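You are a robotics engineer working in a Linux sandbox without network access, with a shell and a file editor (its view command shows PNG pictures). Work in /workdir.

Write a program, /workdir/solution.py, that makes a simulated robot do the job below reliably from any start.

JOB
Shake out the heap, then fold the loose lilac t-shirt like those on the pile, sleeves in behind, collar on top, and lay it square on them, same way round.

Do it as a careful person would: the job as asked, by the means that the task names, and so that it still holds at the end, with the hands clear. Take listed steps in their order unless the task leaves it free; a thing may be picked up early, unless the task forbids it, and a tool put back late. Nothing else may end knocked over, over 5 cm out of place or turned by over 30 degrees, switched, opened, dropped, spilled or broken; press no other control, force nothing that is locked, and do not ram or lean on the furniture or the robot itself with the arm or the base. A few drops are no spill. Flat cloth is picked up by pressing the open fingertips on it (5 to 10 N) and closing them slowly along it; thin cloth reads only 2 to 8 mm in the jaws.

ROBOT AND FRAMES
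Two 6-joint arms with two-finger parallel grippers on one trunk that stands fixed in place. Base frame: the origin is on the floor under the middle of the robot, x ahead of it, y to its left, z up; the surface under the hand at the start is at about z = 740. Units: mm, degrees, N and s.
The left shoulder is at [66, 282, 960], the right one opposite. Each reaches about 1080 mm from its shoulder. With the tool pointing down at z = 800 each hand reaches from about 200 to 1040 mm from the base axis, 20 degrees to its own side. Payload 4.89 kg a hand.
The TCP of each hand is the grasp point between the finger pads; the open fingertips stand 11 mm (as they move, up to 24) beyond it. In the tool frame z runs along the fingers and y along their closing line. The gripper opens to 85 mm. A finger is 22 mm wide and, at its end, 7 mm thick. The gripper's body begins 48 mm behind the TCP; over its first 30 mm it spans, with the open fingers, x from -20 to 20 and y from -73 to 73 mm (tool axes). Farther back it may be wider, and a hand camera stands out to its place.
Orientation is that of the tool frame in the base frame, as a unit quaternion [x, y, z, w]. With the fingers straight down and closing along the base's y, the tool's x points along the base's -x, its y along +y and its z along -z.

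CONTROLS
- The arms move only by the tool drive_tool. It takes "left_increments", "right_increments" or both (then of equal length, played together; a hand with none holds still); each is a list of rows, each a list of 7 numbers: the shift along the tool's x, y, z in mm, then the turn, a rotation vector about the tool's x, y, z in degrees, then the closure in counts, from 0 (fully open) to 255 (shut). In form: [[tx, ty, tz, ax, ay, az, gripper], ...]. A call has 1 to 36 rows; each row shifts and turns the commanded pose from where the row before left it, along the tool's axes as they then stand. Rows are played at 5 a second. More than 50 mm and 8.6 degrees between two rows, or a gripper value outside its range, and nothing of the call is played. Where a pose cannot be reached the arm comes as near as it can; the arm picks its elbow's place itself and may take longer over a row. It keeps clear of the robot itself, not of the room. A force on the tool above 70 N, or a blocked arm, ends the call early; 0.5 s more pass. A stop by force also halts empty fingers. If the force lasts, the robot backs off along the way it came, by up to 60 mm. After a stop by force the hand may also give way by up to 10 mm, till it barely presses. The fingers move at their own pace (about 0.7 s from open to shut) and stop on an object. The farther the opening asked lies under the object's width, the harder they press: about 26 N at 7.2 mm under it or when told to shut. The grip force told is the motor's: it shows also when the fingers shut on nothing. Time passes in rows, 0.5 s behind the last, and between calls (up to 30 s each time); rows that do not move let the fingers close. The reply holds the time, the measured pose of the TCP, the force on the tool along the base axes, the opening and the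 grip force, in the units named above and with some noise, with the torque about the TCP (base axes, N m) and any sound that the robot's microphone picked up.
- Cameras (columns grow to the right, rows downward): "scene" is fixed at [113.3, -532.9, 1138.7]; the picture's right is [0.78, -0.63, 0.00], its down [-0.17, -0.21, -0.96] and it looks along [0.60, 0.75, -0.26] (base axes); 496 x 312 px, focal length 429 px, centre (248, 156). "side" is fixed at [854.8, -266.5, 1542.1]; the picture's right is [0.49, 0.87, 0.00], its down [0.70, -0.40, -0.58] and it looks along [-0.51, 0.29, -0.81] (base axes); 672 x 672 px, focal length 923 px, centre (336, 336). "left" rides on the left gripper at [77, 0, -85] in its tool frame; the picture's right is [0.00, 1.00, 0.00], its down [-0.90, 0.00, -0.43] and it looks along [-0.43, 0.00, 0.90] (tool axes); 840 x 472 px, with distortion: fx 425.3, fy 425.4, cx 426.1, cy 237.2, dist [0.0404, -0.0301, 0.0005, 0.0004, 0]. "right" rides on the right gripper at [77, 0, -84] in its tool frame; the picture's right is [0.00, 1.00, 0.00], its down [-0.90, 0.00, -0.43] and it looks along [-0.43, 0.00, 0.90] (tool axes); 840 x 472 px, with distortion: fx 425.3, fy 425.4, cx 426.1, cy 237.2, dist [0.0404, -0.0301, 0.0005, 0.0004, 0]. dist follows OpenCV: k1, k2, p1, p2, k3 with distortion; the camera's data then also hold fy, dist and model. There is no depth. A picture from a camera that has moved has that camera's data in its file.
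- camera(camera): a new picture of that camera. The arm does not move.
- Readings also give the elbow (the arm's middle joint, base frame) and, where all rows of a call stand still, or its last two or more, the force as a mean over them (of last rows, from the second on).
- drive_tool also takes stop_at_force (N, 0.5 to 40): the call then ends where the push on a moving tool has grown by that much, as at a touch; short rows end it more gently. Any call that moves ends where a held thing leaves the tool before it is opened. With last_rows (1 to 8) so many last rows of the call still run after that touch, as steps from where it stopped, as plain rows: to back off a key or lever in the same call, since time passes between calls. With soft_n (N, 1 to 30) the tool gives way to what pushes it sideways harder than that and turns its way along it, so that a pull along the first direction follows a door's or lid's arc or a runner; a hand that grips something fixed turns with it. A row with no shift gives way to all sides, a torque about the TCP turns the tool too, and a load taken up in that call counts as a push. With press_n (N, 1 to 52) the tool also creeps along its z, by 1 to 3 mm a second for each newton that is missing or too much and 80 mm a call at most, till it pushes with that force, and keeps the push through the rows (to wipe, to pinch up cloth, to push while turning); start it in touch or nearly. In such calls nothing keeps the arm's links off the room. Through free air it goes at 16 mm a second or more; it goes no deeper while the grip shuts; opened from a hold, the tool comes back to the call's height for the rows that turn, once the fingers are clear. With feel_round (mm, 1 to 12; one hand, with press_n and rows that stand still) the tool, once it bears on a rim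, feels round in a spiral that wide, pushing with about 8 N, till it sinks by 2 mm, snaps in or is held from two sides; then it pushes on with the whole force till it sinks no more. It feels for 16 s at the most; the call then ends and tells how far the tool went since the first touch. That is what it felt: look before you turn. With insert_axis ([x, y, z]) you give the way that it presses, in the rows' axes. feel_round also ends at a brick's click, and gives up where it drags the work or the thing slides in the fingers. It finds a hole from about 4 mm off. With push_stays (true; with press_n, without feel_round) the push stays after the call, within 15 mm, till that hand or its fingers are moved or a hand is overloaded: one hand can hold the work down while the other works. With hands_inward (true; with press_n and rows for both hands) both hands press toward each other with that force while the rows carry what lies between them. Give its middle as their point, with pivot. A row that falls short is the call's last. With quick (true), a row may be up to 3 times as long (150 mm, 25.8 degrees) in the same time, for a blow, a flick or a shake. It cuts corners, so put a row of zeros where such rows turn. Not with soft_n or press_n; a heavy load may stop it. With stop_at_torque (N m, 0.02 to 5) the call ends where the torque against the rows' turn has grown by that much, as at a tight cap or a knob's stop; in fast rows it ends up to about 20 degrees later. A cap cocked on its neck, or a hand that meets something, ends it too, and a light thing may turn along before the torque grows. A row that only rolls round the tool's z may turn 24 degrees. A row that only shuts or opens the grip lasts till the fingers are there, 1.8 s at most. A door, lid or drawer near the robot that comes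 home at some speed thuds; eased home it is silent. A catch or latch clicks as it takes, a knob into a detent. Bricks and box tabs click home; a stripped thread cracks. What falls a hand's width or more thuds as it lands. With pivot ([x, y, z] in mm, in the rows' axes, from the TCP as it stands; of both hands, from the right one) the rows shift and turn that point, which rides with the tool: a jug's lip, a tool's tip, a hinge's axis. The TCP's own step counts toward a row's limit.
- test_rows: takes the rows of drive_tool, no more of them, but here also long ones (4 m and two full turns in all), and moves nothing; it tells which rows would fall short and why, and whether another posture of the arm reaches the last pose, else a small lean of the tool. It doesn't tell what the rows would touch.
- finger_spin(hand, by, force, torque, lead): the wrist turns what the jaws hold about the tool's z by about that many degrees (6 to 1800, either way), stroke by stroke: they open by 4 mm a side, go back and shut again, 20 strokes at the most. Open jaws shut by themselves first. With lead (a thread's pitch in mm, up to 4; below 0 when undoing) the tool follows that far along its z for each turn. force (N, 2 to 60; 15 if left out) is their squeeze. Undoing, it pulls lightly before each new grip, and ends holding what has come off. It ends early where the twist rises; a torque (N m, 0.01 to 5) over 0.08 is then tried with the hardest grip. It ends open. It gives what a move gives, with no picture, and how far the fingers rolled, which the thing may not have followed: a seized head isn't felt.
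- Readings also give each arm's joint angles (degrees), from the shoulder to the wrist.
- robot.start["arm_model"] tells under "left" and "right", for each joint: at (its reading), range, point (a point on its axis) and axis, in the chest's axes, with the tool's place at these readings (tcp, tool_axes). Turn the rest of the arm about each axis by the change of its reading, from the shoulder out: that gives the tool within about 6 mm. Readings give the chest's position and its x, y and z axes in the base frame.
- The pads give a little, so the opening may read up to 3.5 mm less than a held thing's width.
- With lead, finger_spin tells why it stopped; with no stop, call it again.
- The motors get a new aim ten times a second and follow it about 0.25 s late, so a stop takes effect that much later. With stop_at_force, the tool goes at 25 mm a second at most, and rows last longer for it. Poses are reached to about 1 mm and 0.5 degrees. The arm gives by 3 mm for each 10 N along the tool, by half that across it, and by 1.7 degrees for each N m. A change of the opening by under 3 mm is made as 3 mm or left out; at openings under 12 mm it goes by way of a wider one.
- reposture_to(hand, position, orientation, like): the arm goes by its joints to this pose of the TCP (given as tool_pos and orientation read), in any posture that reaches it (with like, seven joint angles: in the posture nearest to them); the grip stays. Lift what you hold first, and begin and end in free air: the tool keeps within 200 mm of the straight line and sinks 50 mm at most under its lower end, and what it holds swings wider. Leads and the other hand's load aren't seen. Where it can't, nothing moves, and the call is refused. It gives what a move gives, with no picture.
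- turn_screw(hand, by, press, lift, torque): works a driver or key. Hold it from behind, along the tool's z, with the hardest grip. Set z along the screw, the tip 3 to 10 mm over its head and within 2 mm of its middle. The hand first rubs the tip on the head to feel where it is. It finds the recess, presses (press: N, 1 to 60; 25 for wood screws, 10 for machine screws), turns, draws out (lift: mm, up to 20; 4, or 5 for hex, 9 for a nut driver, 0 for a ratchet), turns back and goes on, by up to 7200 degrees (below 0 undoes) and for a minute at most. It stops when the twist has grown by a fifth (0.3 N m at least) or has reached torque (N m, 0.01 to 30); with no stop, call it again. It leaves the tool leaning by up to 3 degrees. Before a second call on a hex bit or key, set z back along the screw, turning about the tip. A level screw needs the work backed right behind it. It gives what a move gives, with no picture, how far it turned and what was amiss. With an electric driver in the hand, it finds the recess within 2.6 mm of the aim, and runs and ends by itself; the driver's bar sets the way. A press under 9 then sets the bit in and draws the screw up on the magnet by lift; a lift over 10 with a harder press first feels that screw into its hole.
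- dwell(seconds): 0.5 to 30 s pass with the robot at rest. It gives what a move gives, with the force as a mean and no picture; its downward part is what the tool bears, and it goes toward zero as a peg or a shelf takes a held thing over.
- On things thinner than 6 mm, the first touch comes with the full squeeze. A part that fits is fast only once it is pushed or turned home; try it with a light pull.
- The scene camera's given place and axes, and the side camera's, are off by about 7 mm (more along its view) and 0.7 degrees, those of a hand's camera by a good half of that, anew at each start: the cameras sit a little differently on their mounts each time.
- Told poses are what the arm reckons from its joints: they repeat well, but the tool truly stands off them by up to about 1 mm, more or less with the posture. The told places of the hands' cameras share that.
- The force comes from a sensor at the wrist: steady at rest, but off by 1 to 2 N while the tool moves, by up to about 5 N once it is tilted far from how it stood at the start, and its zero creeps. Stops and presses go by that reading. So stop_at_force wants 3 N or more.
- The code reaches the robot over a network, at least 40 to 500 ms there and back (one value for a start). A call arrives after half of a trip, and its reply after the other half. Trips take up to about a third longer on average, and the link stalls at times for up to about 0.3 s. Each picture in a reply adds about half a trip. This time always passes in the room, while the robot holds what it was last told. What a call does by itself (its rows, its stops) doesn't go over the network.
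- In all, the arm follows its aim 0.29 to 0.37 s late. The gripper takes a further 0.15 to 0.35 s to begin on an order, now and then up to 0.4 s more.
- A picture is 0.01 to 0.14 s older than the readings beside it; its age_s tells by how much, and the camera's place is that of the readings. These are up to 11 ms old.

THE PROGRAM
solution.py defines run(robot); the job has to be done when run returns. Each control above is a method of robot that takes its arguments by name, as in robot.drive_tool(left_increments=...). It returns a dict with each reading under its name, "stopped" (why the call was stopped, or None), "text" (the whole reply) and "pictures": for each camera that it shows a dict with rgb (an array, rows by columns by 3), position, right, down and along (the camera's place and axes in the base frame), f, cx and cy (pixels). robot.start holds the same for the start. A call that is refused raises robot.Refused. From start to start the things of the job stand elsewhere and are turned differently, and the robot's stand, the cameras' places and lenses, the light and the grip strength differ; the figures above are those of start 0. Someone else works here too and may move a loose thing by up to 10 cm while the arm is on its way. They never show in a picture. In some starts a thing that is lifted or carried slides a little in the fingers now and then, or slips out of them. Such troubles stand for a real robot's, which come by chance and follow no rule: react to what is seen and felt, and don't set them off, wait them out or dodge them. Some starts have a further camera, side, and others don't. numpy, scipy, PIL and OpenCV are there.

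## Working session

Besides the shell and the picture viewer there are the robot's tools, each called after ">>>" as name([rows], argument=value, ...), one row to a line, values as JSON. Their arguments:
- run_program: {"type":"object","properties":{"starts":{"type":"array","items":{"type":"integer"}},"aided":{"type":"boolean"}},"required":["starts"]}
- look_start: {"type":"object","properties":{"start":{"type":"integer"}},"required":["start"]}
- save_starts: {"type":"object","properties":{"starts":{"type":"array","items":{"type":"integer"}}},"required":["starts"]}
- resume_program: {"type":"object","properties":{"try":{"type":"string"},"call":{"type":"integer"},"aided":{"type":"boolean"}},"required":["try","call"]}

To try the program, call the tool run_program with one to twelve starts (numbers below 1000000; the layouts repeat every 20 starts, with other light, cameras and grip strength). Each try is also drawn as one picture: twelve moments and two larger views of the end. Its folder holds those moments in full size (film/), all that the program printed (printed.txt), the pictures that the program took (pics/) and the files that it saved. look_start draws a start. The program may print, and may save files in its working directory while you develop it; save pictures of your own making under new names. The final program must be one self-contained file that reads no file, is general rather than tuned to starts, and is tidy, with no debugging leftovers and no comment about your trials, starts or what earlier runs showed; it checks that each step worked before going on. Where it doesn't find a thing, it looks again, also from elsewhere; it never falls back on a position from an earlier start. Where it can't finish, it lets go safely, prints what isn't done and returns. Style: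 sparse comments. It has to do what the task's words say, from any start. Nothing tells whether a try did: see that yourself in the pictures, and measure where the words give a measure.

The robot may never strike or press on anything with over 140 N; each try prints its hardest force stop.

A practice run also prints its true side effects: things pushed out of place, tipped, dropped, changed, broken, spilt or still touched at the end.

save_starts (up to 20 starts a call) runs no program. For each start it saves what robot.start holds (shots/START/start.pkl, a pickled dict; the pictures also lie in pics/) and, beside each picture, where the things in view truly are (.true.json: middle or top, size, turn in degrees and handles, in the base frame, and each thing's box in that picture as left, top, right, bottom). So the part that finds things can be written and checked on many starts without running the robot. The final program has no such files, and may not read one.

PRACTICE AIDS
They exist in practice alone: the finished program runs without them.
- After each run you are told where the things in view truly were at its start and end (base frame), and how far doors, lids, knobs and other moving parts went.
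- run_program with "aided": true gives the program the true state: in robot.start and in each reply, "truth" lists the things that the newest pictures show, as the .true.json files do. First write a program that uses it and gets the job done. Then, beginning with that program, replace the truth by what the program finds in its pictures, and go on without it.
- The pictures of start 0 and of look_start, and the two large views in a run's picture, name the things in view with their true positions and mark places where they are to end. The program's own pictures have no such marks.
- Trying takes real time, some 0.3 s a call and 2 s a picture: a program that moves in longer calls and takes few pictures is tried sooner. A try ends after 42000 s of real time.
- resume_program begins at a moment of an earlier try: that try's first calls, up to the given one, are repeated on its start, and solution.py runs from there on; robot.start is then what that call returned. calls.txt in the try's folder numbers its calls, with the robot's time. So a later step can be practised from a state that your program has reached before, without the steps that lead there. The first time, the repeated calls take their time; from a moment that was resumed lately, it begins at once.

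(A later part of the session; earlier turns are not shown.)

```bash
cd /workdir/dev; cat cloth.py; cat mock.py; cat go.py
```

```text
"""Stand-in cloth (single sheet, mm units)."""
import numpy as np, cv2
from scipy.spatial import Delaunay
from jit import jit
HALF=[(0,0),(238,0),(228,430),(268,392),(352,510),(205,635),(84,688),(75,700),(40,686),(0,682)]
POLY=np.array(HALF+[(-x,y) for x,y in HALF[-2:0:-1]],float)

@jit
def detect(x:'D',v:'D',uv:'D',n:'i',T:'I',nt:'i',head:'I',nxt:'I',CI:'I',CD:'D',cap:'i',th:'d',dt:'d',N:'D'):
    for i in range(16384): head[i]=-1
    for i in range(n):
        a=3*i
        h=(int(x[a]/20.0)&63)*256+(int(x[a+1]/20.0)&31)*8+(int(x[a+2]/20.0)&7)
        nxt[i]=head[h]; head[h]=i
        N[a]=0.0;N[a+1]=0.0;N[a+2]=0.0
    ret=0
    for t in range(0,3*nt,3):
        a=T[t];b=T[t+1];c=T[t+2]
        ax=x[a];ay=x[a+1];az=x[a+2]
        ex=x[b]-ax;ey=x[b+1]-ay;ez=x[b+2]-az
        fx=x[c]-ax;fy=x[c+1]-ay;fz=x[c+2]-az
        nx=ey*fz-ez*fy;ny=ez*fx-ex*fz;nz=ex*fy-ey*fx
        q=nx*nx+ny*ny+nz*nz
        if q<100.0: continue
        l=1.0/sqrt(q);nx*=l;ny*=l;nz*=l
        N[a]+=nx;N[a+1]+=ny;N[a+2]+=nz;N[b]+=nx;N[b+1]+=ny;N[b+2]+=nz;N[c]+=nx;N[c+1]+=ny;N[c+2]+=nz
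        ee=ex*ex+ey*ey+ez*ez;ff=fx*fx+fy*fy+fz*fz;ef=ex*fx+ey*fy+ez*fz
        m=th+4.0
        cu=(uv[a]+uv[b]+uv[c])/3.0;cv=(uv[a+1]+uv[b+1]+uv[c+1])/3.0
        for i in range(int((ax+min(0.0,ex,fx)-m)/20.0),int((ax+max(0.0,ex,fx)+m)/20.0)+1):
            for j in range(int((ay+min(0.0,ey,fy)-m)/20.0),int((ay+max(0.0,ey,fy)+m)/20.0)+1):
                for k in range(int((az+min(0.0,ez,fz)-m)/20.0),int((az+max(0.0,ez,fz)+m)/20.0)+1):
                    g=head[(i&63)*256+(j&31)*8+(k&7)]
                    while g>=0:
                        p=3*g;g=nxt[g]
                        du=uv[p]-cu;dv=uv[p+1]-cv
                        if du*du+dv*dv<400.0: continue
                        px=x[p]-ax;py=x[p+1]-ay;pz=x[p+2]-az
                        d=px*nx+py*ny+pz*nz
                        if abs(d)>m+6.0: continue
                        pe=px*ex+py*ey+pz*ez;pf=px*fx+py*fy+pz*fz
                        u=(ff*pe-ef*pf)/q;w=(ee*pf-ef*pe)/q
                        if u<-0.08 or w<-0.08 or u+w>1.08: continue
                        s=1.0
                        if d<0.0: s=-1.0
                        vn=((v[p]-v[a])*nx+(v[p+1]-v[a+1])*ny+(v[p+2]-v[a+2])*nz)*s
                        if d*s+min(0.0,vn)*dt*1.5>th+1.5 or ret>=cap: continue
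                        o=4*ret;CI[o]=p;CI[o+1]=a;CI[o+2]=b;CI[o+3]=c
                        o=8*ret;CD[o]=1.0-u-w;CD[o+1]=u;CD[o+2]=w;CD[o+3]=nx*s;CD[o+4]=ny*s;CD[o+5]=nz*s
                        CD[o+6]=1.0/(1.0+CD[o]*CD[o]+u*u+w*w);CD[o+7]=min(th,d*s+0.6)
                        ret+=1

@jit
def step(x:'D',v:'D',xp:'D',N:'D',n:'i',E:'I',L:'D',ne:'i',B:'I',K:'D',nb:'i',CI:'I',CD:'D',nc:'i',PI:'I',PD:'D',npin:'i',W:'D',dt:'d',ns:'i',air:'d',damp:'d',mu:'d',muc:'d'):
    for i in range(0,3*n,3):
        l=1.0/sqrt(N[i]*N[i]+N[i+1]*N[i+1]+N[i+2]*N[i+2]+1e-9)
        vn=(v[i]*N[i]+v[i+1]*N[i+1]+v[i+2]*N[i+2])*l
        k=min(0.5,air*abs(vn)*dt*ns)*vn*l; d=1.0-damp*dt*ns
        v[i]=v[i]*d-k*N[i];v[i+1]=v[i+1]*d-k*N[i+1];v[i+2]=v[i+2]*d-k*N[i+2]
    for e in range(ne):
        a=E[2*e];b=E[2*e+1]
        dx=(v[a]-v[b])*0.03;dy=(v[a+1]-v[b+1])*0.03;dz=(v[a+2]-v[b+2])*0.03
        v[a]-=dx;v[a+1]-=dy;v[a+2]-=dz;v[b]+=dx;v[b+1]+=dy;v[b+2]+=dz
    for s in range(ns):
        for i in range(0,3*n,3):
            xp[i]=x[i];xp[i+1]=x[i+1];xp[i+2]=x[i+2]
            x[i]+=v[i]*dt;x[i+1]+=v[i+1]*dt;x[i+2]+=(v[i+2]-9810.0*dt)*dt
        for e in range(0,4*nb,4):
            a=B[e];b=B[e+1];c=B[e+2];f=B[e+3];k0=K[e];k1=K[e+1];k2=K[e+2];k3=K[e+3]
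            dx=k0*x[a]+k1*x[b]+k2*x[c]+k3*x[f];dy=k0*x[a+1]+k1*x[b+1]+k2*x[c+1]+k3*x[f+1];dz=k0*x[a+2]+k1*x[b+2]+k2*x[c+2]+k3*x[f+2]
            x[a]-=k0*dx;x[a+1]-=k0*dy;x[a+2]-=k0*dz;x[b]-=k1*dx;x[b+1]-=k1*dy;x[b+2]-=k1*dz
            x[c]-=k2*dx;x[c+1]-=k2*dy;x[c+2]-=k2*dz;x[f]-=k3*dx;x[f+1]-=k3*dy;x[f+2]-=k3*dz
        for e in range(0,2*ne,2):
            a=E[e];b=E[e+1]
            dx=x[a]-x[b];dy=x[a+1]-x[b+1];dz=x[a+2]-x[b+2]
            k=1.0-L[e]/sqrt(dx*dx+dy*dy+dz*dz+1e-6)
            k=max(k*L[e+1],max(k,-1.0)*0.15*L[e+1])
            dx*=k;dy*=k;dz*=k
            x[a]-=dx;x[a+1]-=dy;x[a+2]-=dz;x[b]+=dx;x[b+1]+=dy;x[b+2]+=dz
        for e in range(nc):
            o=4*e;p=CI[o];a=CI[o+1];b=CI[o+2];c=CI[o+3];o=8*e;k0=CD[o];k1=CD[o+1];k2=CD[o+2];nx=CD[o+3];ny=CD[o+4];nz=CD[o+5]
            dx=x[p]-k0*x[a]-k1*x[b]-k2*x[c];dy=x[p+1]-k0*x[a+1]-k1*x[b+1]-k2*x[c+1];dz=x[p+2]-k0*x[a+2]-k1*x[b+2]-k2*x[c+2]
            d=(CD[o+7]-dx*nx-dy*ny-dz*nz)*0.02
            if d<=0.0: continue
            d+=max(0.0,d-0.02)*20.0
            dx-=xp[p]-k0*xp[a]-k1*xp[b]-k2*xp[c];dy-=xp[p+1]-k0*xp[a+1]-k1*xp[b+1]-k2*xp[c+1];dz-=xp[p+2]-k0*xp[a+2]-k1*xp[b+2]-k2*xp[c+2]
            vn=dx*nx+dy*ny+dz*nz;dx-=vn*nx;dy-=vn*ny;dz-=vn*nz
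            d=max(0.0,d-vn*0.5)
            k=min(1.0,muc*min(d,0.01)/sqrt(dx*dx+dy*dy+dz*dz+1e-14));l=CD[o+6]
            dx=(nx*d-dx*k)*l;dy=(ny*d-dy*k)*l;dz=(nz*d-dz*k)*l
            x[p]+=dx;x[p+1]+=dy;x[p+2]+=dz
            x[a]-=k0*dx;x[a+1]-=k0*dy;x[a+2]-=k0*dz;x[b]-=k1*dx;x[b+1]-=k1*dy;x[b+2]-=k1*dz;x[c]-=k2*dx;x[c+1]-=k2*dy;x[c+2]-=k2*dz
        for i in range(0,3*n,3):
            if x[i]>W[1]: x[i]=W[1]
            if x[i+2]<815.0:
                g=2.0;r=1e3;nx=0.0;ny=0.0
                if x[i]<160.0: g=800.0;r=160.0-x[i];nx=1.0
                elif x[i]>W[0]:
                    g=742.0;r=x[i]-W[0];nx=-1.0
                    if x[i+1]<W[2]: g=762.0;r=W[2]-x[i+1];nx=0.0;ny=1.0
                    dx=(x[i]-W[3])*W[5]+(x[i+1]-W[4])*W[6];dy=(x[i+1]-W[4])*W[5]-(x[i]-W[3])*W[6]
                    if abs(dx)<180.0 and abs(dy)<143.0:
                        g=781.0;r=180.0-abs(dx);k=dx/(abs(dx)+1e-9);nx=k*W[5];ny=k*W[6]
                        if 143.0-abs(dy)<r: r=143.0-abs(dy);k=dy/(abs(dy)+1e-9);nx=-k*W[6];ny=k*W[5]
                d=g-x[i+2]
                if d>0.0:
                    if r<d:
                        if r<30.0 and d<45.0:
                            k=min(r,0.05);x[i]+=nx*k;x[i+1]+=ny*k;x[i+2]+=k*0.6
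                    else:
                        d=min(d,0.5);x[i+2]+=d;dx=x[i]-xp[i];dy=x[i+1]-xp[i+1]
                        k=min(1.0,mu*d/sqrt(dx*dx+dy*dy+1e-14));x[i]-=dx*k;x[i+1]-=dy*k
        for e in range(npin):
            a=PI[e];o=9*e;k=(s+1.0)/ns
            dx=PD[o]+PD[o+3]*k-x[a];dy=PD[o+1]+PD[o+4]*k-x[a+1];dz=PD[o+2]+PD[o+5]*k-x[a+2]
            x[a]+=dx;x[a+1]+=dy;x[a+2]+=dz;PD[o+6]+=dx;PD[o+7]+=dy;PD[o+8]+=dz
        k=1.0/dt
        for i in range(3*n): v[i]=(x[i]-xp[i])*k

@jit
def raster(P:'D',A:'D',T:'I',nt:'i',Z:'D',O:'D',w:'i',h:'i'):
    for t in range(0,3*nt,3):
        a=T[t];b=T[t+1];c=T[t+2]
        if P[a+2]<20.0 or P[b+2]<20.0 or P[c+2]<20.0: continue
        ex=P[b]-P[a];ey=P[b+1]-P[a+1];fx=P[c]-P[a];fy=P[c+1]-P[a+1];q=ex*fy-ey*fx
        if abs(q)<1e-6: continue
        for j in range(int(max(0.0,min(P[a+1],P[b+1],P[c+1]))),int(min(h-1.0,max(P[a+1],P[b+1],P[c+1])))+1):
            for i in range(int(max(0.0,min(P[a],P[b],P[c]))),int(min(w-1.0,max(P[a],P[b],P[c])))+1):
                px=i-P[a];py=j-P[a+1];u=(px*fy-py*fx)/q;v=(ex*py-ey*px)/q
                if u<-1e-6 or v<-1e-6 or u+v>1.000001: continue
                s=1.0-u-v;z=s*P[a+2]+u*P[b+2]+v*P[c+2];o=j*w+i
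                if z<Z[o]:
                    Z[o]=z;o=4*o
                    O[o]=s*A[a]+u*A[b]+v*A[c];O[o+1]=s*A[a+1]+u*A[b+1]+v*A[c+1];O[o+2]=s*A[a+2]+u*A[b+2]+v*A[c+2];O[o+3]=q

def inside(p,poly=POLY): return np.array([cv2.pointPolygonTest(poly.astype(np.float32),(float(a),float(b)),True) for a,b in p])
class Cloth:
    def __init__(s,h=16.0,bend=0.0008,air=0.0022,damp=1.0,mu=0.5,muc=0.4):
        s.air,s.damp,s.mu,s.muc=air,damp,mu,muc
        bd=np.concatenate([np.linspace(a,b,max(1,round(np.linalg.norm(b-a)/h)),endpoint=False) for a,b in zip(POLY,np.roll(POLY,-1,0))])
        g=np.array([((i+0.5*(j%2))*h,j*h*.866) for i in range(-30,30) for j in range(60)])
        uv=np.r_[bd,g[inside(g)>0.55*h]]
        T=Delaunay(uv).simplices; T=T[inside(uv[T].mean(1))>1]
        s.n=n=len(uv); s.uv=np.c_[uv,np.zeros(n)]; ed={}
        for t in T:
            for i in range(3): ed.setdefault(tuple(sorted((t[i],t[(i+1)%3]))),[]).append(t[(i+2)%3])
        keys=list(ed); np.random.RandomState(0).shuffle(keys)
        E=np.array(keys); s.L=np.c_[np.linalg.norm(uv[E[:,0]]-uv[E[:,1]],axis=1),np.full(len(E),0.5)]
        B=[];K=[]
        for k in keys:
            if len(ed[k])==2:
                q=[*k,*ed[k]]; w=np.linalg.svd(np.c_[uv[q],np.ones(4)].T)[2][-1]; B.append(q); K.append(w*np.sqrt(bend))
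        c=lambda a:np.ascontiguousarray(np.array(a)*3,np.int32)
        s.T,s.E,s.B,s.K=c(T),c(E),c(B),np.array(K)
        s.x=s.uv+[0,0,742]; s.v=np.zeros((n,3)); s.xp=s.x.copy(); s.N=s.v.copy()
        s.head=np.zeros(16384,np.int32); s.nxt=np.zeros(n,np.int32); s.CI=np.zeros((20000,4),np.int32); s.CD=np.zeros((20000,8))
        s.key=[int(np.argmin(np.linalg.norm(uv-p,axis=1))) for p in ((-238,0),(238,0),(-352,510),(352,510),(0,682))]
    def advance(s,W,pins,goal,dt=0.0005,ns=10):
        s.nc=detect(s.x,s.v,s.uv,s.n,s.T,len(s.T),s.head,s.nxt,s.CI,s.CD,20000,4.5,dt*ns,s.N)
        PD=np.zeros((len(pins)+1,9)); PD[:-1,:3]=s.x[pins]; PD[:-1,3:6]=goal-s.x[pins]
        step(s.x,s.v,s.xp,s.N,s.n,s.E,s.L,len(s.E),s.B,s.K,len(s.B),s.CI,s.CD,s.nc,(np.r_[pins,0]*3).astype(np.int32),PD,len(pins),W,dt,ns,s.air,s.damp,s.mu,s.muc)
        return -PD[:-1,6:]/ns/dt**2*1e-3*0.15/s.n
if __name__=='__main__':
    import time
    c=Cloth(); print(c.n,len(c.E),len(c.B))
    c.x=np.ascontiguousarray(c.uv[:,[1,0,2]]*[1,-1,1]+[260,-100,742])
    W=np.array([245,995,-470,500,600,1,0.]); pins=np.array([c.key[2]]); p=c.x[pins].copy(); t=time.time()
    for i in range(1400):
        f=c.advance(W,pins,p+[0,0,min(950,i*1.5)])
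        if i%200==199: print(i,c.nc,f.round(2),c.x[c.key].round().tolist(),np.abs(c.v).max().round())
    print(time.time()-t)
"""Local stand-in for the robot (development only)."""
import numpy as np, cv2, pickle, json, glob, os, time, copy
from scipy.spatial.transform import Rotation as Rot
from cloth import Cloth, raster, POLY
from lib import project, rays
HANDS=('left','right'); SIDE={'left':1,'right':-1}
NEAR={k:245 for k in range(20)}; NEAR.update({k:295 for k in (2,7,12,15,17,18,19)}); NEAR[16]=395
EDGE={k:(-420 if k in (2,7,12,15,16,18,19) else -470) for k in range(20)}
def ext(gap): return np.interp(gap,[0,25,39,52,64,85],[24.5,24.5,23,21,18.4,11.5])
def arm(h,p,R):
    """joint points and what is wrong"""
    b=np.array([60,420*SIDE[h],960.]); z=R[:,2]; w=p-242*z; d=w-b; r=np.hypot(*d[:2])
    if r<140: return None,'too near'
    a=np.arctan2(d[1],d[0])+SIDE[h]*np.arcsin(127/r); u=np.array([np.cos(a),np.sin(a),0]); n=np.array([-u[1],u[0],0])
    e=np.cross(z,n); s=np.linalg.norm(e)
    if s<0.2: return None,'wrist singular'
    e/=s; w2=w-100*e; w1=w2+SIDE[h]*127*n; x,y=(w1-b)@u,w1[2]-960; D=np.hypot(x,y)
    if D>816: return None,'joint 3 at its end by %.0f'%(D-816)
    if D<120: return None,'joint 3 folded'
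    t=np.arctan2(y,x)+np.arccos((425**2+D*D-392**2)/(2*425*D)); el=b+425*(np.cos(t)*u+[0,0,np.sin(t)])
    q6=np.degrees(np.arctan2(np.cross(-e,R[:,0])@z,-e@R[:,0]))
    P=dict(b=b,el=el,w1=w1,w2=w2,w=w,p=p,cam=p+R@[77,0,-85],n=n,R=R,q=np.array([np.degrees(a),90-np.degrees(t),np.degrees(np.arccos((D*D-425**2-392**2)/(2*425*392))),q6]))
    if abs(q6)>171: return P,'joint 6 at its end'
    if np.hypot(*d[:2])<268 and w[2]<1150: return P,"the arm would meet the robot's body"
    return P,None
def balls(h,P):
    out=[]; off=-SIDE[h]*137*P['n']
    for a,b,r in ((P['b']+off,P['el']+off,55),(P['el'],P['w1'],45),(P['w1'],P['w2'],45),(P['w2'],P['w'],45),(P['w'],P['p']-P['R'][:,2]*85,41),(P['p']-P['R'][:,2]*60+P['R'][:,1]*42,P['p']-P['R'][:,2]*60-P['R'][:,1]*42,21),(P['p']-P['R'][:,2]*30,P['p'],14),(P['cam'],P['cam'],27)):
        for t in np.linspace(0,1,1+int(np.linalg.norm(b-a)/25)): out.append([*(a+(b-a)*t),r])
    return np.array(out)
def pile_of(k):
    for f in glob.glob(f'/workdir/shots/{k}/pics/*.true.json'):
        for t in json.load(open(f))['things']:
            if t['name'].startswith('folded') and t['centre'][2]>760: return np.array(t['centre'][:2]),np.radians(t['yaw']+90)
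def heap(c,seed,W):
    f=f'/workdir/dev/heaps/{seed}.npy'
    if os.path.exists(f): return np.load(f)
    os.makedirs('/workdir/dev/heaps',exist_ok=True)
    r=np.random.RandomState(seed); W=np.array([-900,2000,-2000,5000,5000,1,0.]); c.x=np.ascontiguousarray(c.uv-[0,340,0]+[1000,0,742])
    for k in range(2):
        pins=np.array([r.randint(c.n)]); p=c.x[pins].copy(); top=np.array([[1000,0,1560.]])
        for i in range(300): c.advance(W,pins,p+(top-p)*min(1,i/220))
        ph=r.rand()*6
        for i in range(420): c.advance(W,pins,top+[40*np.sin(i/30+ph)*min(1,i/50),40*np.cos(i/41+ph)*min(1,i/50),-i*1.75])
        for i in range(150): c.advance(W,np.zeros(0,int),np.zeros((0,3)))
    x=c.x-[*c.x[:,:2].mean(0),0]; np.save(f,x); return x
class Refused(Exception): pass
class Robot:
    Refused=Refused
    def __init__(s,seed,out=None,flat=None,slip=0.0,**kw):
        k=seed%20; s.k=k; s.out=out; s.rng=np.random.RandomState(seed); s.slip=slip
        if out: os.makedirs(out,exist_ok=True); [os.remove(f) for f in glob.glob(out+'/*.jpg')]
        st=pickle.load(open(f'/workdir/shots/{k}/start.pkl','rb')); s.st=st
        s.pc,s.pa=pile_of(k); s.near,s.edge=NEAR[k],EDGE[k]
        s.W=np.array([s.near,s.near+748,s.edge,*s.pc,np.cos(s.pa),np.sin(s.pa)],float)
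        s.c=c=Cloth(**kw)
        if flat is None:
            x=heap(c,seed%200,s.W); c.x=np.ascontiguousarray(x+[s.near+270,-20,0])
        else:
            hem,ang,up=flat; a=np.radians(ang); u=np.array([np.cos(a),np.sin(a),0]); v=np.array([u[1],-u[0],0])*(1 if up else -1)
            c.x=np.ascontiguousarray(np.r_[hem,742]+c.uv[:,1:2]*u+c.uv[:,:1]*v); c.x[c.x[:,1]<s.edge+8,2]=763
        c.v[:]=0
        T=c.T.reshape(-1,3)//3; e1,e2=c.uv[T[:,1]]-c.uv[T[:,0]],c.uv[T[:,2]]-c.uv[T[:,0]]; assert (np.cross(e1,e2)[:,2]>0).all()
        s.cmd={h:(np.array(st[h+'_tool_pos'],float),Rot.from_quat(st[h+'_orientation'])) for h in HANDS}
        s.f1={h:np.r_[s.cmd[h][0],s.cmd[h][1].as_matrix().ravel()] for h in HANDS}; s.f2=copy.deepcopy(s.f1); s.f3=copy.deepcopy(s.f1)
        s.gap={h:85. for h in HANDS}; s.want=dict(s.gap); s.pin={h:None for h in HANDS}; s.F={h:np.zeros(3) for h in HANDS}
        s.t=0; s.awake=0; s.calm=0; s.n=0; s.warn=[]; s.said=set()
        s.err={h:(s.rng.randn(3)*2.2,Rot.from_rotvec(s.rng.randn(3)*np.radians(0.22))) for h in HANDS}
        s.cast={h:np.exp(s.rng.randn(3)*0.03) for h in HANDS}; s.ray={}
        s.tex=cv2.imread('/workdir/dev/piletex.png')[...,::-1].astype(np.float32)
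        s.run(1.0); s.t=0
        s.start=s.reply(None); s.start['arm_model']=st['arm_model']; s.start['pictures']={}
    def pose(s,h):
        f=s.f3[h]; U,_,V=np.linalg.svd(f[3:].reshape(3,3)); return f[:3],U@V
    def ground(s,p):
        d=p[:2]-s.pc; a,b=d@[np.cos(s.pa),np.sin(s.pa)],d@[-np.sin(s.pa),np.cos(s.pa)]
        if abs(a)<183 and abs(b)<143: return 779
        if p[0]<160: return 800
        return 0 if p[0]<s.near else 760 if p[1]<s.edge else 740
    def note(s,m):
        key=(s.n,m[:18])
        if key not in s.said: s.said.add(key); s.warn.append(m); print('   !! call',s.n,m)
    def run(s,T,aim=None):
        dt=0.005; c=s.c
        for i in range(int(round(T/dt))):
            pins=[];goal=[];cnt={}
            for h in HANDS:
                a=aim[h][0]+(aim[h][1]-aim[h][0])*(i+1)*dt/T if aim and h in aim else np.r_[s.cmd[h][0],s.cmd[h][1].as_matrix().ravel()] if i==0 or aim is None and 0 else s.hold[h]
                if i==0:
                    s.hold=getattr(s,'hold',{}); s.hold[h]=a
                k=dt/0.06; s.f1[h]+=(a-s.f1[h])*k; s.f2[h]+=(s.f1[h]-s.f2[h])*k; s.f3[h]+=(s.f2[h]-s.f3[h])*k
                g0=s.gap[h]; s.gap[h]=g=g0+np.clip(s.want[h]-g0,-120*dt,120*dt)
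                p=s.f3[h][:3]; R=s.f3[h][3:].reshape(3,3)
                if g<g0 and s.pin[h] is None and g0>12 and p[2]<930 and not getattr(s,'tried'+h,0):
                    setattr(s,'tried'+h,1)
                    tip=p+R[:,2]*ext(g0); L=(c.x-tip)@R; ax=R[:,1]; side=np.cross(ax,[0,0,1]); side/=np.linalg.norm(side); L[:,0]=(c.x-tip)@side
                    m=(np.abs(L[:,0])<13)&(np.abs(L[:,1])<g0/2+6)&(c.x[:,2]-tip[2]>-14)&(c.x[:,2]-tip[2]<35)
                    if m.any():
                        L=(c.x[m]-p)@R; L2=L.copy(); L2[:,1]*=3/(g0/2+6); L2[:,2]-=np.maximum(0,min(g0/2,np.abs(L[:,1]).max())-np.abs(L[:,1]))*0.8
                        L2[:,2]+=24.5-ext(g0); s.pin[h]=[np.nonzero(m)[0],L,L2,g0]
                if g>=g0: setattr(s,'tried'+h,0)
                if s.pin[h] is not None:
                    if g>g0 and g>10: s.pin[h]=None
                    elif s.slip and p[2]>900 and s.rng.rand()<s.slip*dt: s.pin[h]=None; print('   (slip)',h); s.slipped=h
                    else:
                        idx,L,L2,gs=s.pin[h]; t=1-g/gs; pins.append(idx); goal.append(p+(L+(L2-L)*t)@R.T); cnt[h]=len(idx)
            s.t+=dt
            if pins: s.calm=0
            if s.calm<60:
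                s.awake+=dt
                f=c.advance(s.W,np.concatenate(pins) if pins else np.zeros(0,int),np.concatenate(goal) if pins else np.zeros((0,3))); o=0
                for h in cnt: s.F[h]+=(f[o:o+cnt[h]].sum(0)-s.F[h])*0.05; o+=cnt[h]
                if not pins: s.calm+=1 if np.percentile(np.abs(c.v),99.5)<25 else 0.1
            for h in HANDS:
                if h not in cnt: s.F[h]*=0.9
    def truth(s):
        x=s.c.x[s.c.key].round()
        return [dict(name='lilac t-shirt',own_corners=x[:4].tolist(),neck=x[4].tolist(),lies_open=0,top_z=s.c.x[:,2].max()),dict(name='folded lilac t-shirt',centre=[*s.pc,769],yaw=np.degrees(s.pa)-90)]
    def reply(s,stop,press=None):
        r=dict(stopped=stop,text=stop or '',clock=round(s.t,1),pictures={},truth=s.truth()); r['chest position']=[0,0,960.]
        for h in HANDS:
            p,R=s.pose(h); r[h+'_tool_pos']=p.round(1).tolist(); r[h+'_orientation']=Rot.from_matrix(R).as_quat().round(3).tolist()
            r[h+'_finger_gap']=round(max(s.gap[h],3.2 if s.pin[h] is not None else 0),1)
            r[h+'_contact_force']=(s.F[h]+s.rng.randn(3)*0.35+R[:,2]*[3,0,0]*1+[0,5*SIDE[h]*-1*(1+R[2,2]),0]-(R[:,2]*press if press and p[2]<900 else 0)).round(1).tolist()
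        return r
    def drive_tool(s,left_increments=None,right_increments=None,quick=False,press_n=None,**kw):
        s.n+=1; inc={h:np.array(v,float) for h,v in zip(HANDS,(left_increments,right_increments)) if v is not None}
        n={len(v) for v in inc.values()}; assert len(n)==1; n=n.pop(); k=3 if quick else 1
        for v in inc.values():
            if not 1<=n<=36 or np.linalg.norm(v[:,:3],axis=1).max()>50*k or np.linalg.norm(v[:,3:6],axis=1).max()>8.6*k or v[:,6].min()<0 or v[:,6].max()>255: s.note('REFUSED rows'); raise Refused('rows too long')
        s.run(0.15); stop=None
        if press_n:
            for h in inc:
                p,r=s.cmd[h]; z=r.as_matrix()[:,2]; tip=p+z*ext(s.gap[h]); g=s.ground(tip)
                nearby=s.c.x[np.linalg.norm(s.c.x[:,:2]-tip[:2],axis=1)<25,2]; nearby=nearby[nearby<tip[2]+40]
                g+=2+(0.3*(nearby.max()-g) if len(nearby) else 0)+11*np.sqrt(max(0,1-z[2]**2))*0.5
                d=min(80,(g-tip[2])/z[2])
                if d>25: s.note('press travels %.0f'%d)
                s.cmd[h]=(p+z*d,r)
            s.run(0.3)
        for i in range(n):
            aim={};T=0.2;P={}
            for h in HANDS:
                p,r=s.cmd[h]
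                if h in inc:
                    row=inc[h][i].copy(); row[2]+=(ext(s.want[h])-ext(85*(1-row[6]/255))) if press_n else 0; q,t=p+r.apply(row[:3]),r*Rot.from_rotvec(row[3:6],degrees=True); P[h],bad=arm(h,q,t.as_matrix())
                    if bad: s.note(f'{h} row {i+1} {bad} at {q.round()}'); stop=f'{h} hand out of reach, approached as far as the arm can: row {i+1} ({bad})'; q,t=p,r; P[h]=None
                    else:
                        P0=arm(h,p,r.as_matrix())[0]
                        if P0: T=max(T,np.abs(P[h]['q']-P0['q']).max()/150)
                    aim[h]=(np.r_[p,r.as_matrix().ravel()],np.r_[q,t.as_matrix().ravel()]); s.cmd[h]=(q,t); s.want[h]=85*(1-row[6]/255)
                if P.get(h) is None: P[h]=arm(h,s.cmd[h][0],s.cmd[h][1].as_matrix())[0]
            if all(np.abs(v[i,:6]).max()<1e-6 for v in inc.values()): T=max(T,*[abs(s.want[h]-s.gap[h])/120+0.3*(s.want[h]!=s.gap[h]) for h in inc])
            if all(P.values()):
                A,B=balls('left',P['left']),balls('right',P['right'])
                d=(np.linalg.norm(A[:,None,:3]-B[None,:,:3],axis=2)-A[:,3:]-B[:,3]).min()
                if d<15: s.note('arms near each other %.0f'%d)
                for h,b in (('left',A),('right',B)):
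                    low=min(q[2]-q[3]-s.ground(q) for q in b[b[:,2]<900]) if (b[:,2]<900).any() else 99
                    if low<3: s.note(f'{h} body hits the table {low:.0f}')
                    if (b[:,0]+b[:,3]).max()>s.near+745: s.note(f'{h} hits the wall')
                    p,r=s.cmd[h]; tip=p+r.apply([0,0,ext(s.want[h])])
                    if tip[2]<s.ground(tip)-4: s.note(f'{h} fingertip under the table {tip.round()}')
            s.slipped=None; s.run(round(T/0.005)*0.005,aim)
            if s.slipped: stop=f'stopped in row {i+1} ({s.slipped} hand): the held thing left the tool'
            if stop: break
        s.run(0.6); s.snap()
        return s.reply(stop,press_n)
    def dwell(s,seconds): s.n+=1; s.run(seconds); return s.reply(None)
    def snap(s):
        if s.out and s.calm<60:
            pic=dict(position=np.array([-350,-350,2200.]),along=np.array([.6,0,-.8]),right=np.array([0,-1.,0]),down=np.array([-.8,0,-.6]),f=430.,cx=290.,cy=215.)
            im=s.render(pic,420,330,'film')
            for h in HANDS:
                p,R=s.pose(h); uv=project(pic,np.array([p+R[:,2]*20,p-R[:,2]*120])).astype(int); cv2.line(im,tuple(uv[0]),tuple(uv[1]),(0,0,0),3)
            cv2.putText(im,'%d t%.0f'%(s.n,s.t),(3,14),0,0.5,(255,255,0)); cv2.imwrite(f'{s.out}/{s.n:03d}.jpg',im[...,::-1])
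    def render(s,pic,w,h,key):
        if key not in s.ray:
            u,v=np.meshgrid(np.arange(w),np.arange(h)); q=dict(pic,right=np.array([1.,0,0]),down=np.array([0,1.,0]),along=np.array([0,0,1.]))
            s.ray[key]=rays(q,np.stack([u,v],-1).reshape(-1,2)).reshape(h,w,3).astype(np.float32)
        D=s.ray[key]@np.array([pic['right'],pic['down'],pic['along']],np.float32); o=pic['position']
        im=np.zeros((h,w,3),np.float32)+[25,35,38]; Z=np.full((h,w),1e5)
        def plane(ax,val,test,col):
            t=(val-o[ax])/(D[...,ax]+1e-7)
            P=o+D*t[...,None]; m=(t>0)&(t<Z); m&=test(P); Z[m]=t[m]; im[m]=col(P[m]) if callable(col) else col
        plane(2,740,lambda P:(P[...,0]>s.near)&(P[...,1]>s.edge),[172,184,174])
        plane(2,760,lambda P:(P[...,0]>s.near-50)&(P[...,1]<s.edge),[100,150,105])
        plane(0,s.near+750,lambda P:P[...,2]>0,[62,82,72]); plane(1,915,lambda P:P[...,2]>0,[62,82,72])
        u=np.array([np.cos(s.pa),np.sin(s.pa)]); v=np.array([-u[1],u[0]])
        def tex(P,sh):
            d=P[...,:2]-s.pc-sh; i=np.clip(220-d@u,0,439).astype(int); j=np.clip(180-d@v,0,359).astype(int); return s.tex[i,j]
        for z,sh,k in ((746,[12,0],.5),(756,[14,0],.8),(768,[0,0],.6),(776,[0,0],1)): plane(2,z,lambda P:tex(np.nan_to_num(P),sh)[...,0]>0,lambda P:tex(P,sh)*k)
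        c=s.c; T=c.T.reshape(-1,3)//3; N=np.zeros_like(c.x); fn=np.cross(c.x[T[:,1]]-c.x[T[:,0]],c.x[T[:,2]]-c.x[T[:,0]])
        for k in range(3): np.add.at(N,T[:,k],fn)
        N/=np.linalg.norm(N,axis=1,keepdims=True)+1e-9
        P=np.ascontiguousarray(np.c_[project(pic,c.x),(c.x-o)@pic['along']]); A=np.ascontiguousarray(np.c_[c.uv[:,:2],0.68+0.32*np.abs(N[:,2])]); O=np.zeros((h,w,4)); Z0=Z.copy()
        raster(P,A,c.T,len(T),Z,O,w,h); m=Z<Z0; U,V,sh,q=O[m].T; front=q<0
        dep=np.where(front,100,42); e=np.hypot(U/88,(V-695)/dep); band=(e<1)&(np.hypot(U/66,(V-695)/(dep-24))>1)|(front&(e<1)&(V>660))
        sh=sh*np.where(band,0.92,1+0.015*np.sin(U/14*2*np.pi))*np.where(np.abs(e-1)<0.025,0.9,1)*np.where((np.abs(V-20)<1.5)|((V>425)&(np.abs(np.abs(U)-228+(V-430)*0.11)<2)),0.88,1)
        im[m]=sh[:,None]*[160,152,192]
        Zc=np.minimum(Z,3000).astype(np.float32); ao=np.clip(Zc-cv2.GaussianBlur(Zc,(0,0),3),0,14)/14; im*=(1-0.45*ao)[...,None]
        return np.clip(cv2.GaussianBlur(im,(0,0),0.6),0,255).astype(np.uint8)
    def camera(s,camera):
        h=camera; s.n+=1; s.run(0.25)
        if h not in HANDS: return dict(pictures={h:None},truth=s.truth(),stopped=None)
        p,R=s.pose(h); pic={k:v for k,v in s.st['pictures'][h].items() if k!='rgb'}
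        pic.update(position=p+R@[77,0,-85],right=R@[0,1,0],down=R@[-.902,0,-.431],along=R@[-.431,0,.902])
        dp,dr=s.err[h]; E=R@dr.as_matrix()@R.T; true=dict(pic,position=pic['position']+R@dp,**{k:E@pic[k] for k in ('right','down','along')})
        im=s.render(true,840,472,h).astype(np.float32); g=s.gap[h]/2; e=ext(s.gap[h])
        def box(pts):
            pts=pts[(pts-true['position'])@true['along']>15]; uv=project(true,pts); uv=uv[(np.abs(uv)<3000).all(1)]
            if len(uv)>2: cv2.fillConvexPoly(im,cv2.convexHull(uv.astype(np.int32)),(18,20,19))
        for k in (-1,1):
            box(np.array([p+R@[x,k*y,z] for x in(-11,11) for y in(g,g+7) for z in(e,e-40)])); box(np.array([p+R@[x,k*y,z] for x in(-12,12) for y,z in((g+2,e-38),(g+20,e-38),(40,-70),(60,-70))]))
        o='left' if h=='right' else 'right'; P=arm(o,*s.pose(o))[0]
        for b in (balls(o,P) if P else []):
            d=(b[:3]-true['position'])@true['along']
            if d>b[3] and np.linalg.norm(b[:3]-true['position'])<1.7*d: cv2.circle(im,tuple(project(true,b[None,:3])[0].astype(int)),int(425*b[3]/d),(70,75,75),-1)
        pic['rgb']=np.clip(im*s.cast[h]+s.rng.randn(472,840,1)*2,0,255).astype(np.uint8)
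        if s.out: cv2.imwrite(f'{s.out}/c{s.n:03d}_{h}.jpg',pic['rgb'][...,::-1])
        return dict(pictures={h:pic},truth=s.truth(),stopped=None,text='')
    def top(s,f,c=None):
        c=c if c is not None else [s.near+375,80]
        pic=dict(position=np.array([*c,740+5000.]),along=np.array([0,0,-1.]),right=np.array([0,-1.,0]),down=np.array([-1.,0,0]),f=2500.,cx=330.,cy=210.)
        D=s.render(dict(pic,position=np.array([*c,740+2500.]),f=1250.),660,420,'top')
        if f: cv2.imwrite(f,D[...,::-1])
        return D
import sys, importlib.util, time, os
sys.path.insert(0,'/workdir/dev')
import mock, numpy as np
def load(f):
    sp=importlib.util.spec_from_file_location('sol',f); m=importlib.util.module_from_spec(sp); sp.loader.exec_module(m); return m
if __name__=='__main__':
    f=os.path.abspath(sys.argv[1])
    for seed in map(int,sys.argv[2:]):
        out=f'/tmp/mock/{seed}'; t=time.time(); r=mock.Robot(seed,out); os.chdir(out)
        load(f).run(r); r.top('end.png'); print('END',seed,'sim',round(r.t),'awake',round(r.awake),'real',round(time.time()-t),'warnings',len(r.warn))
```

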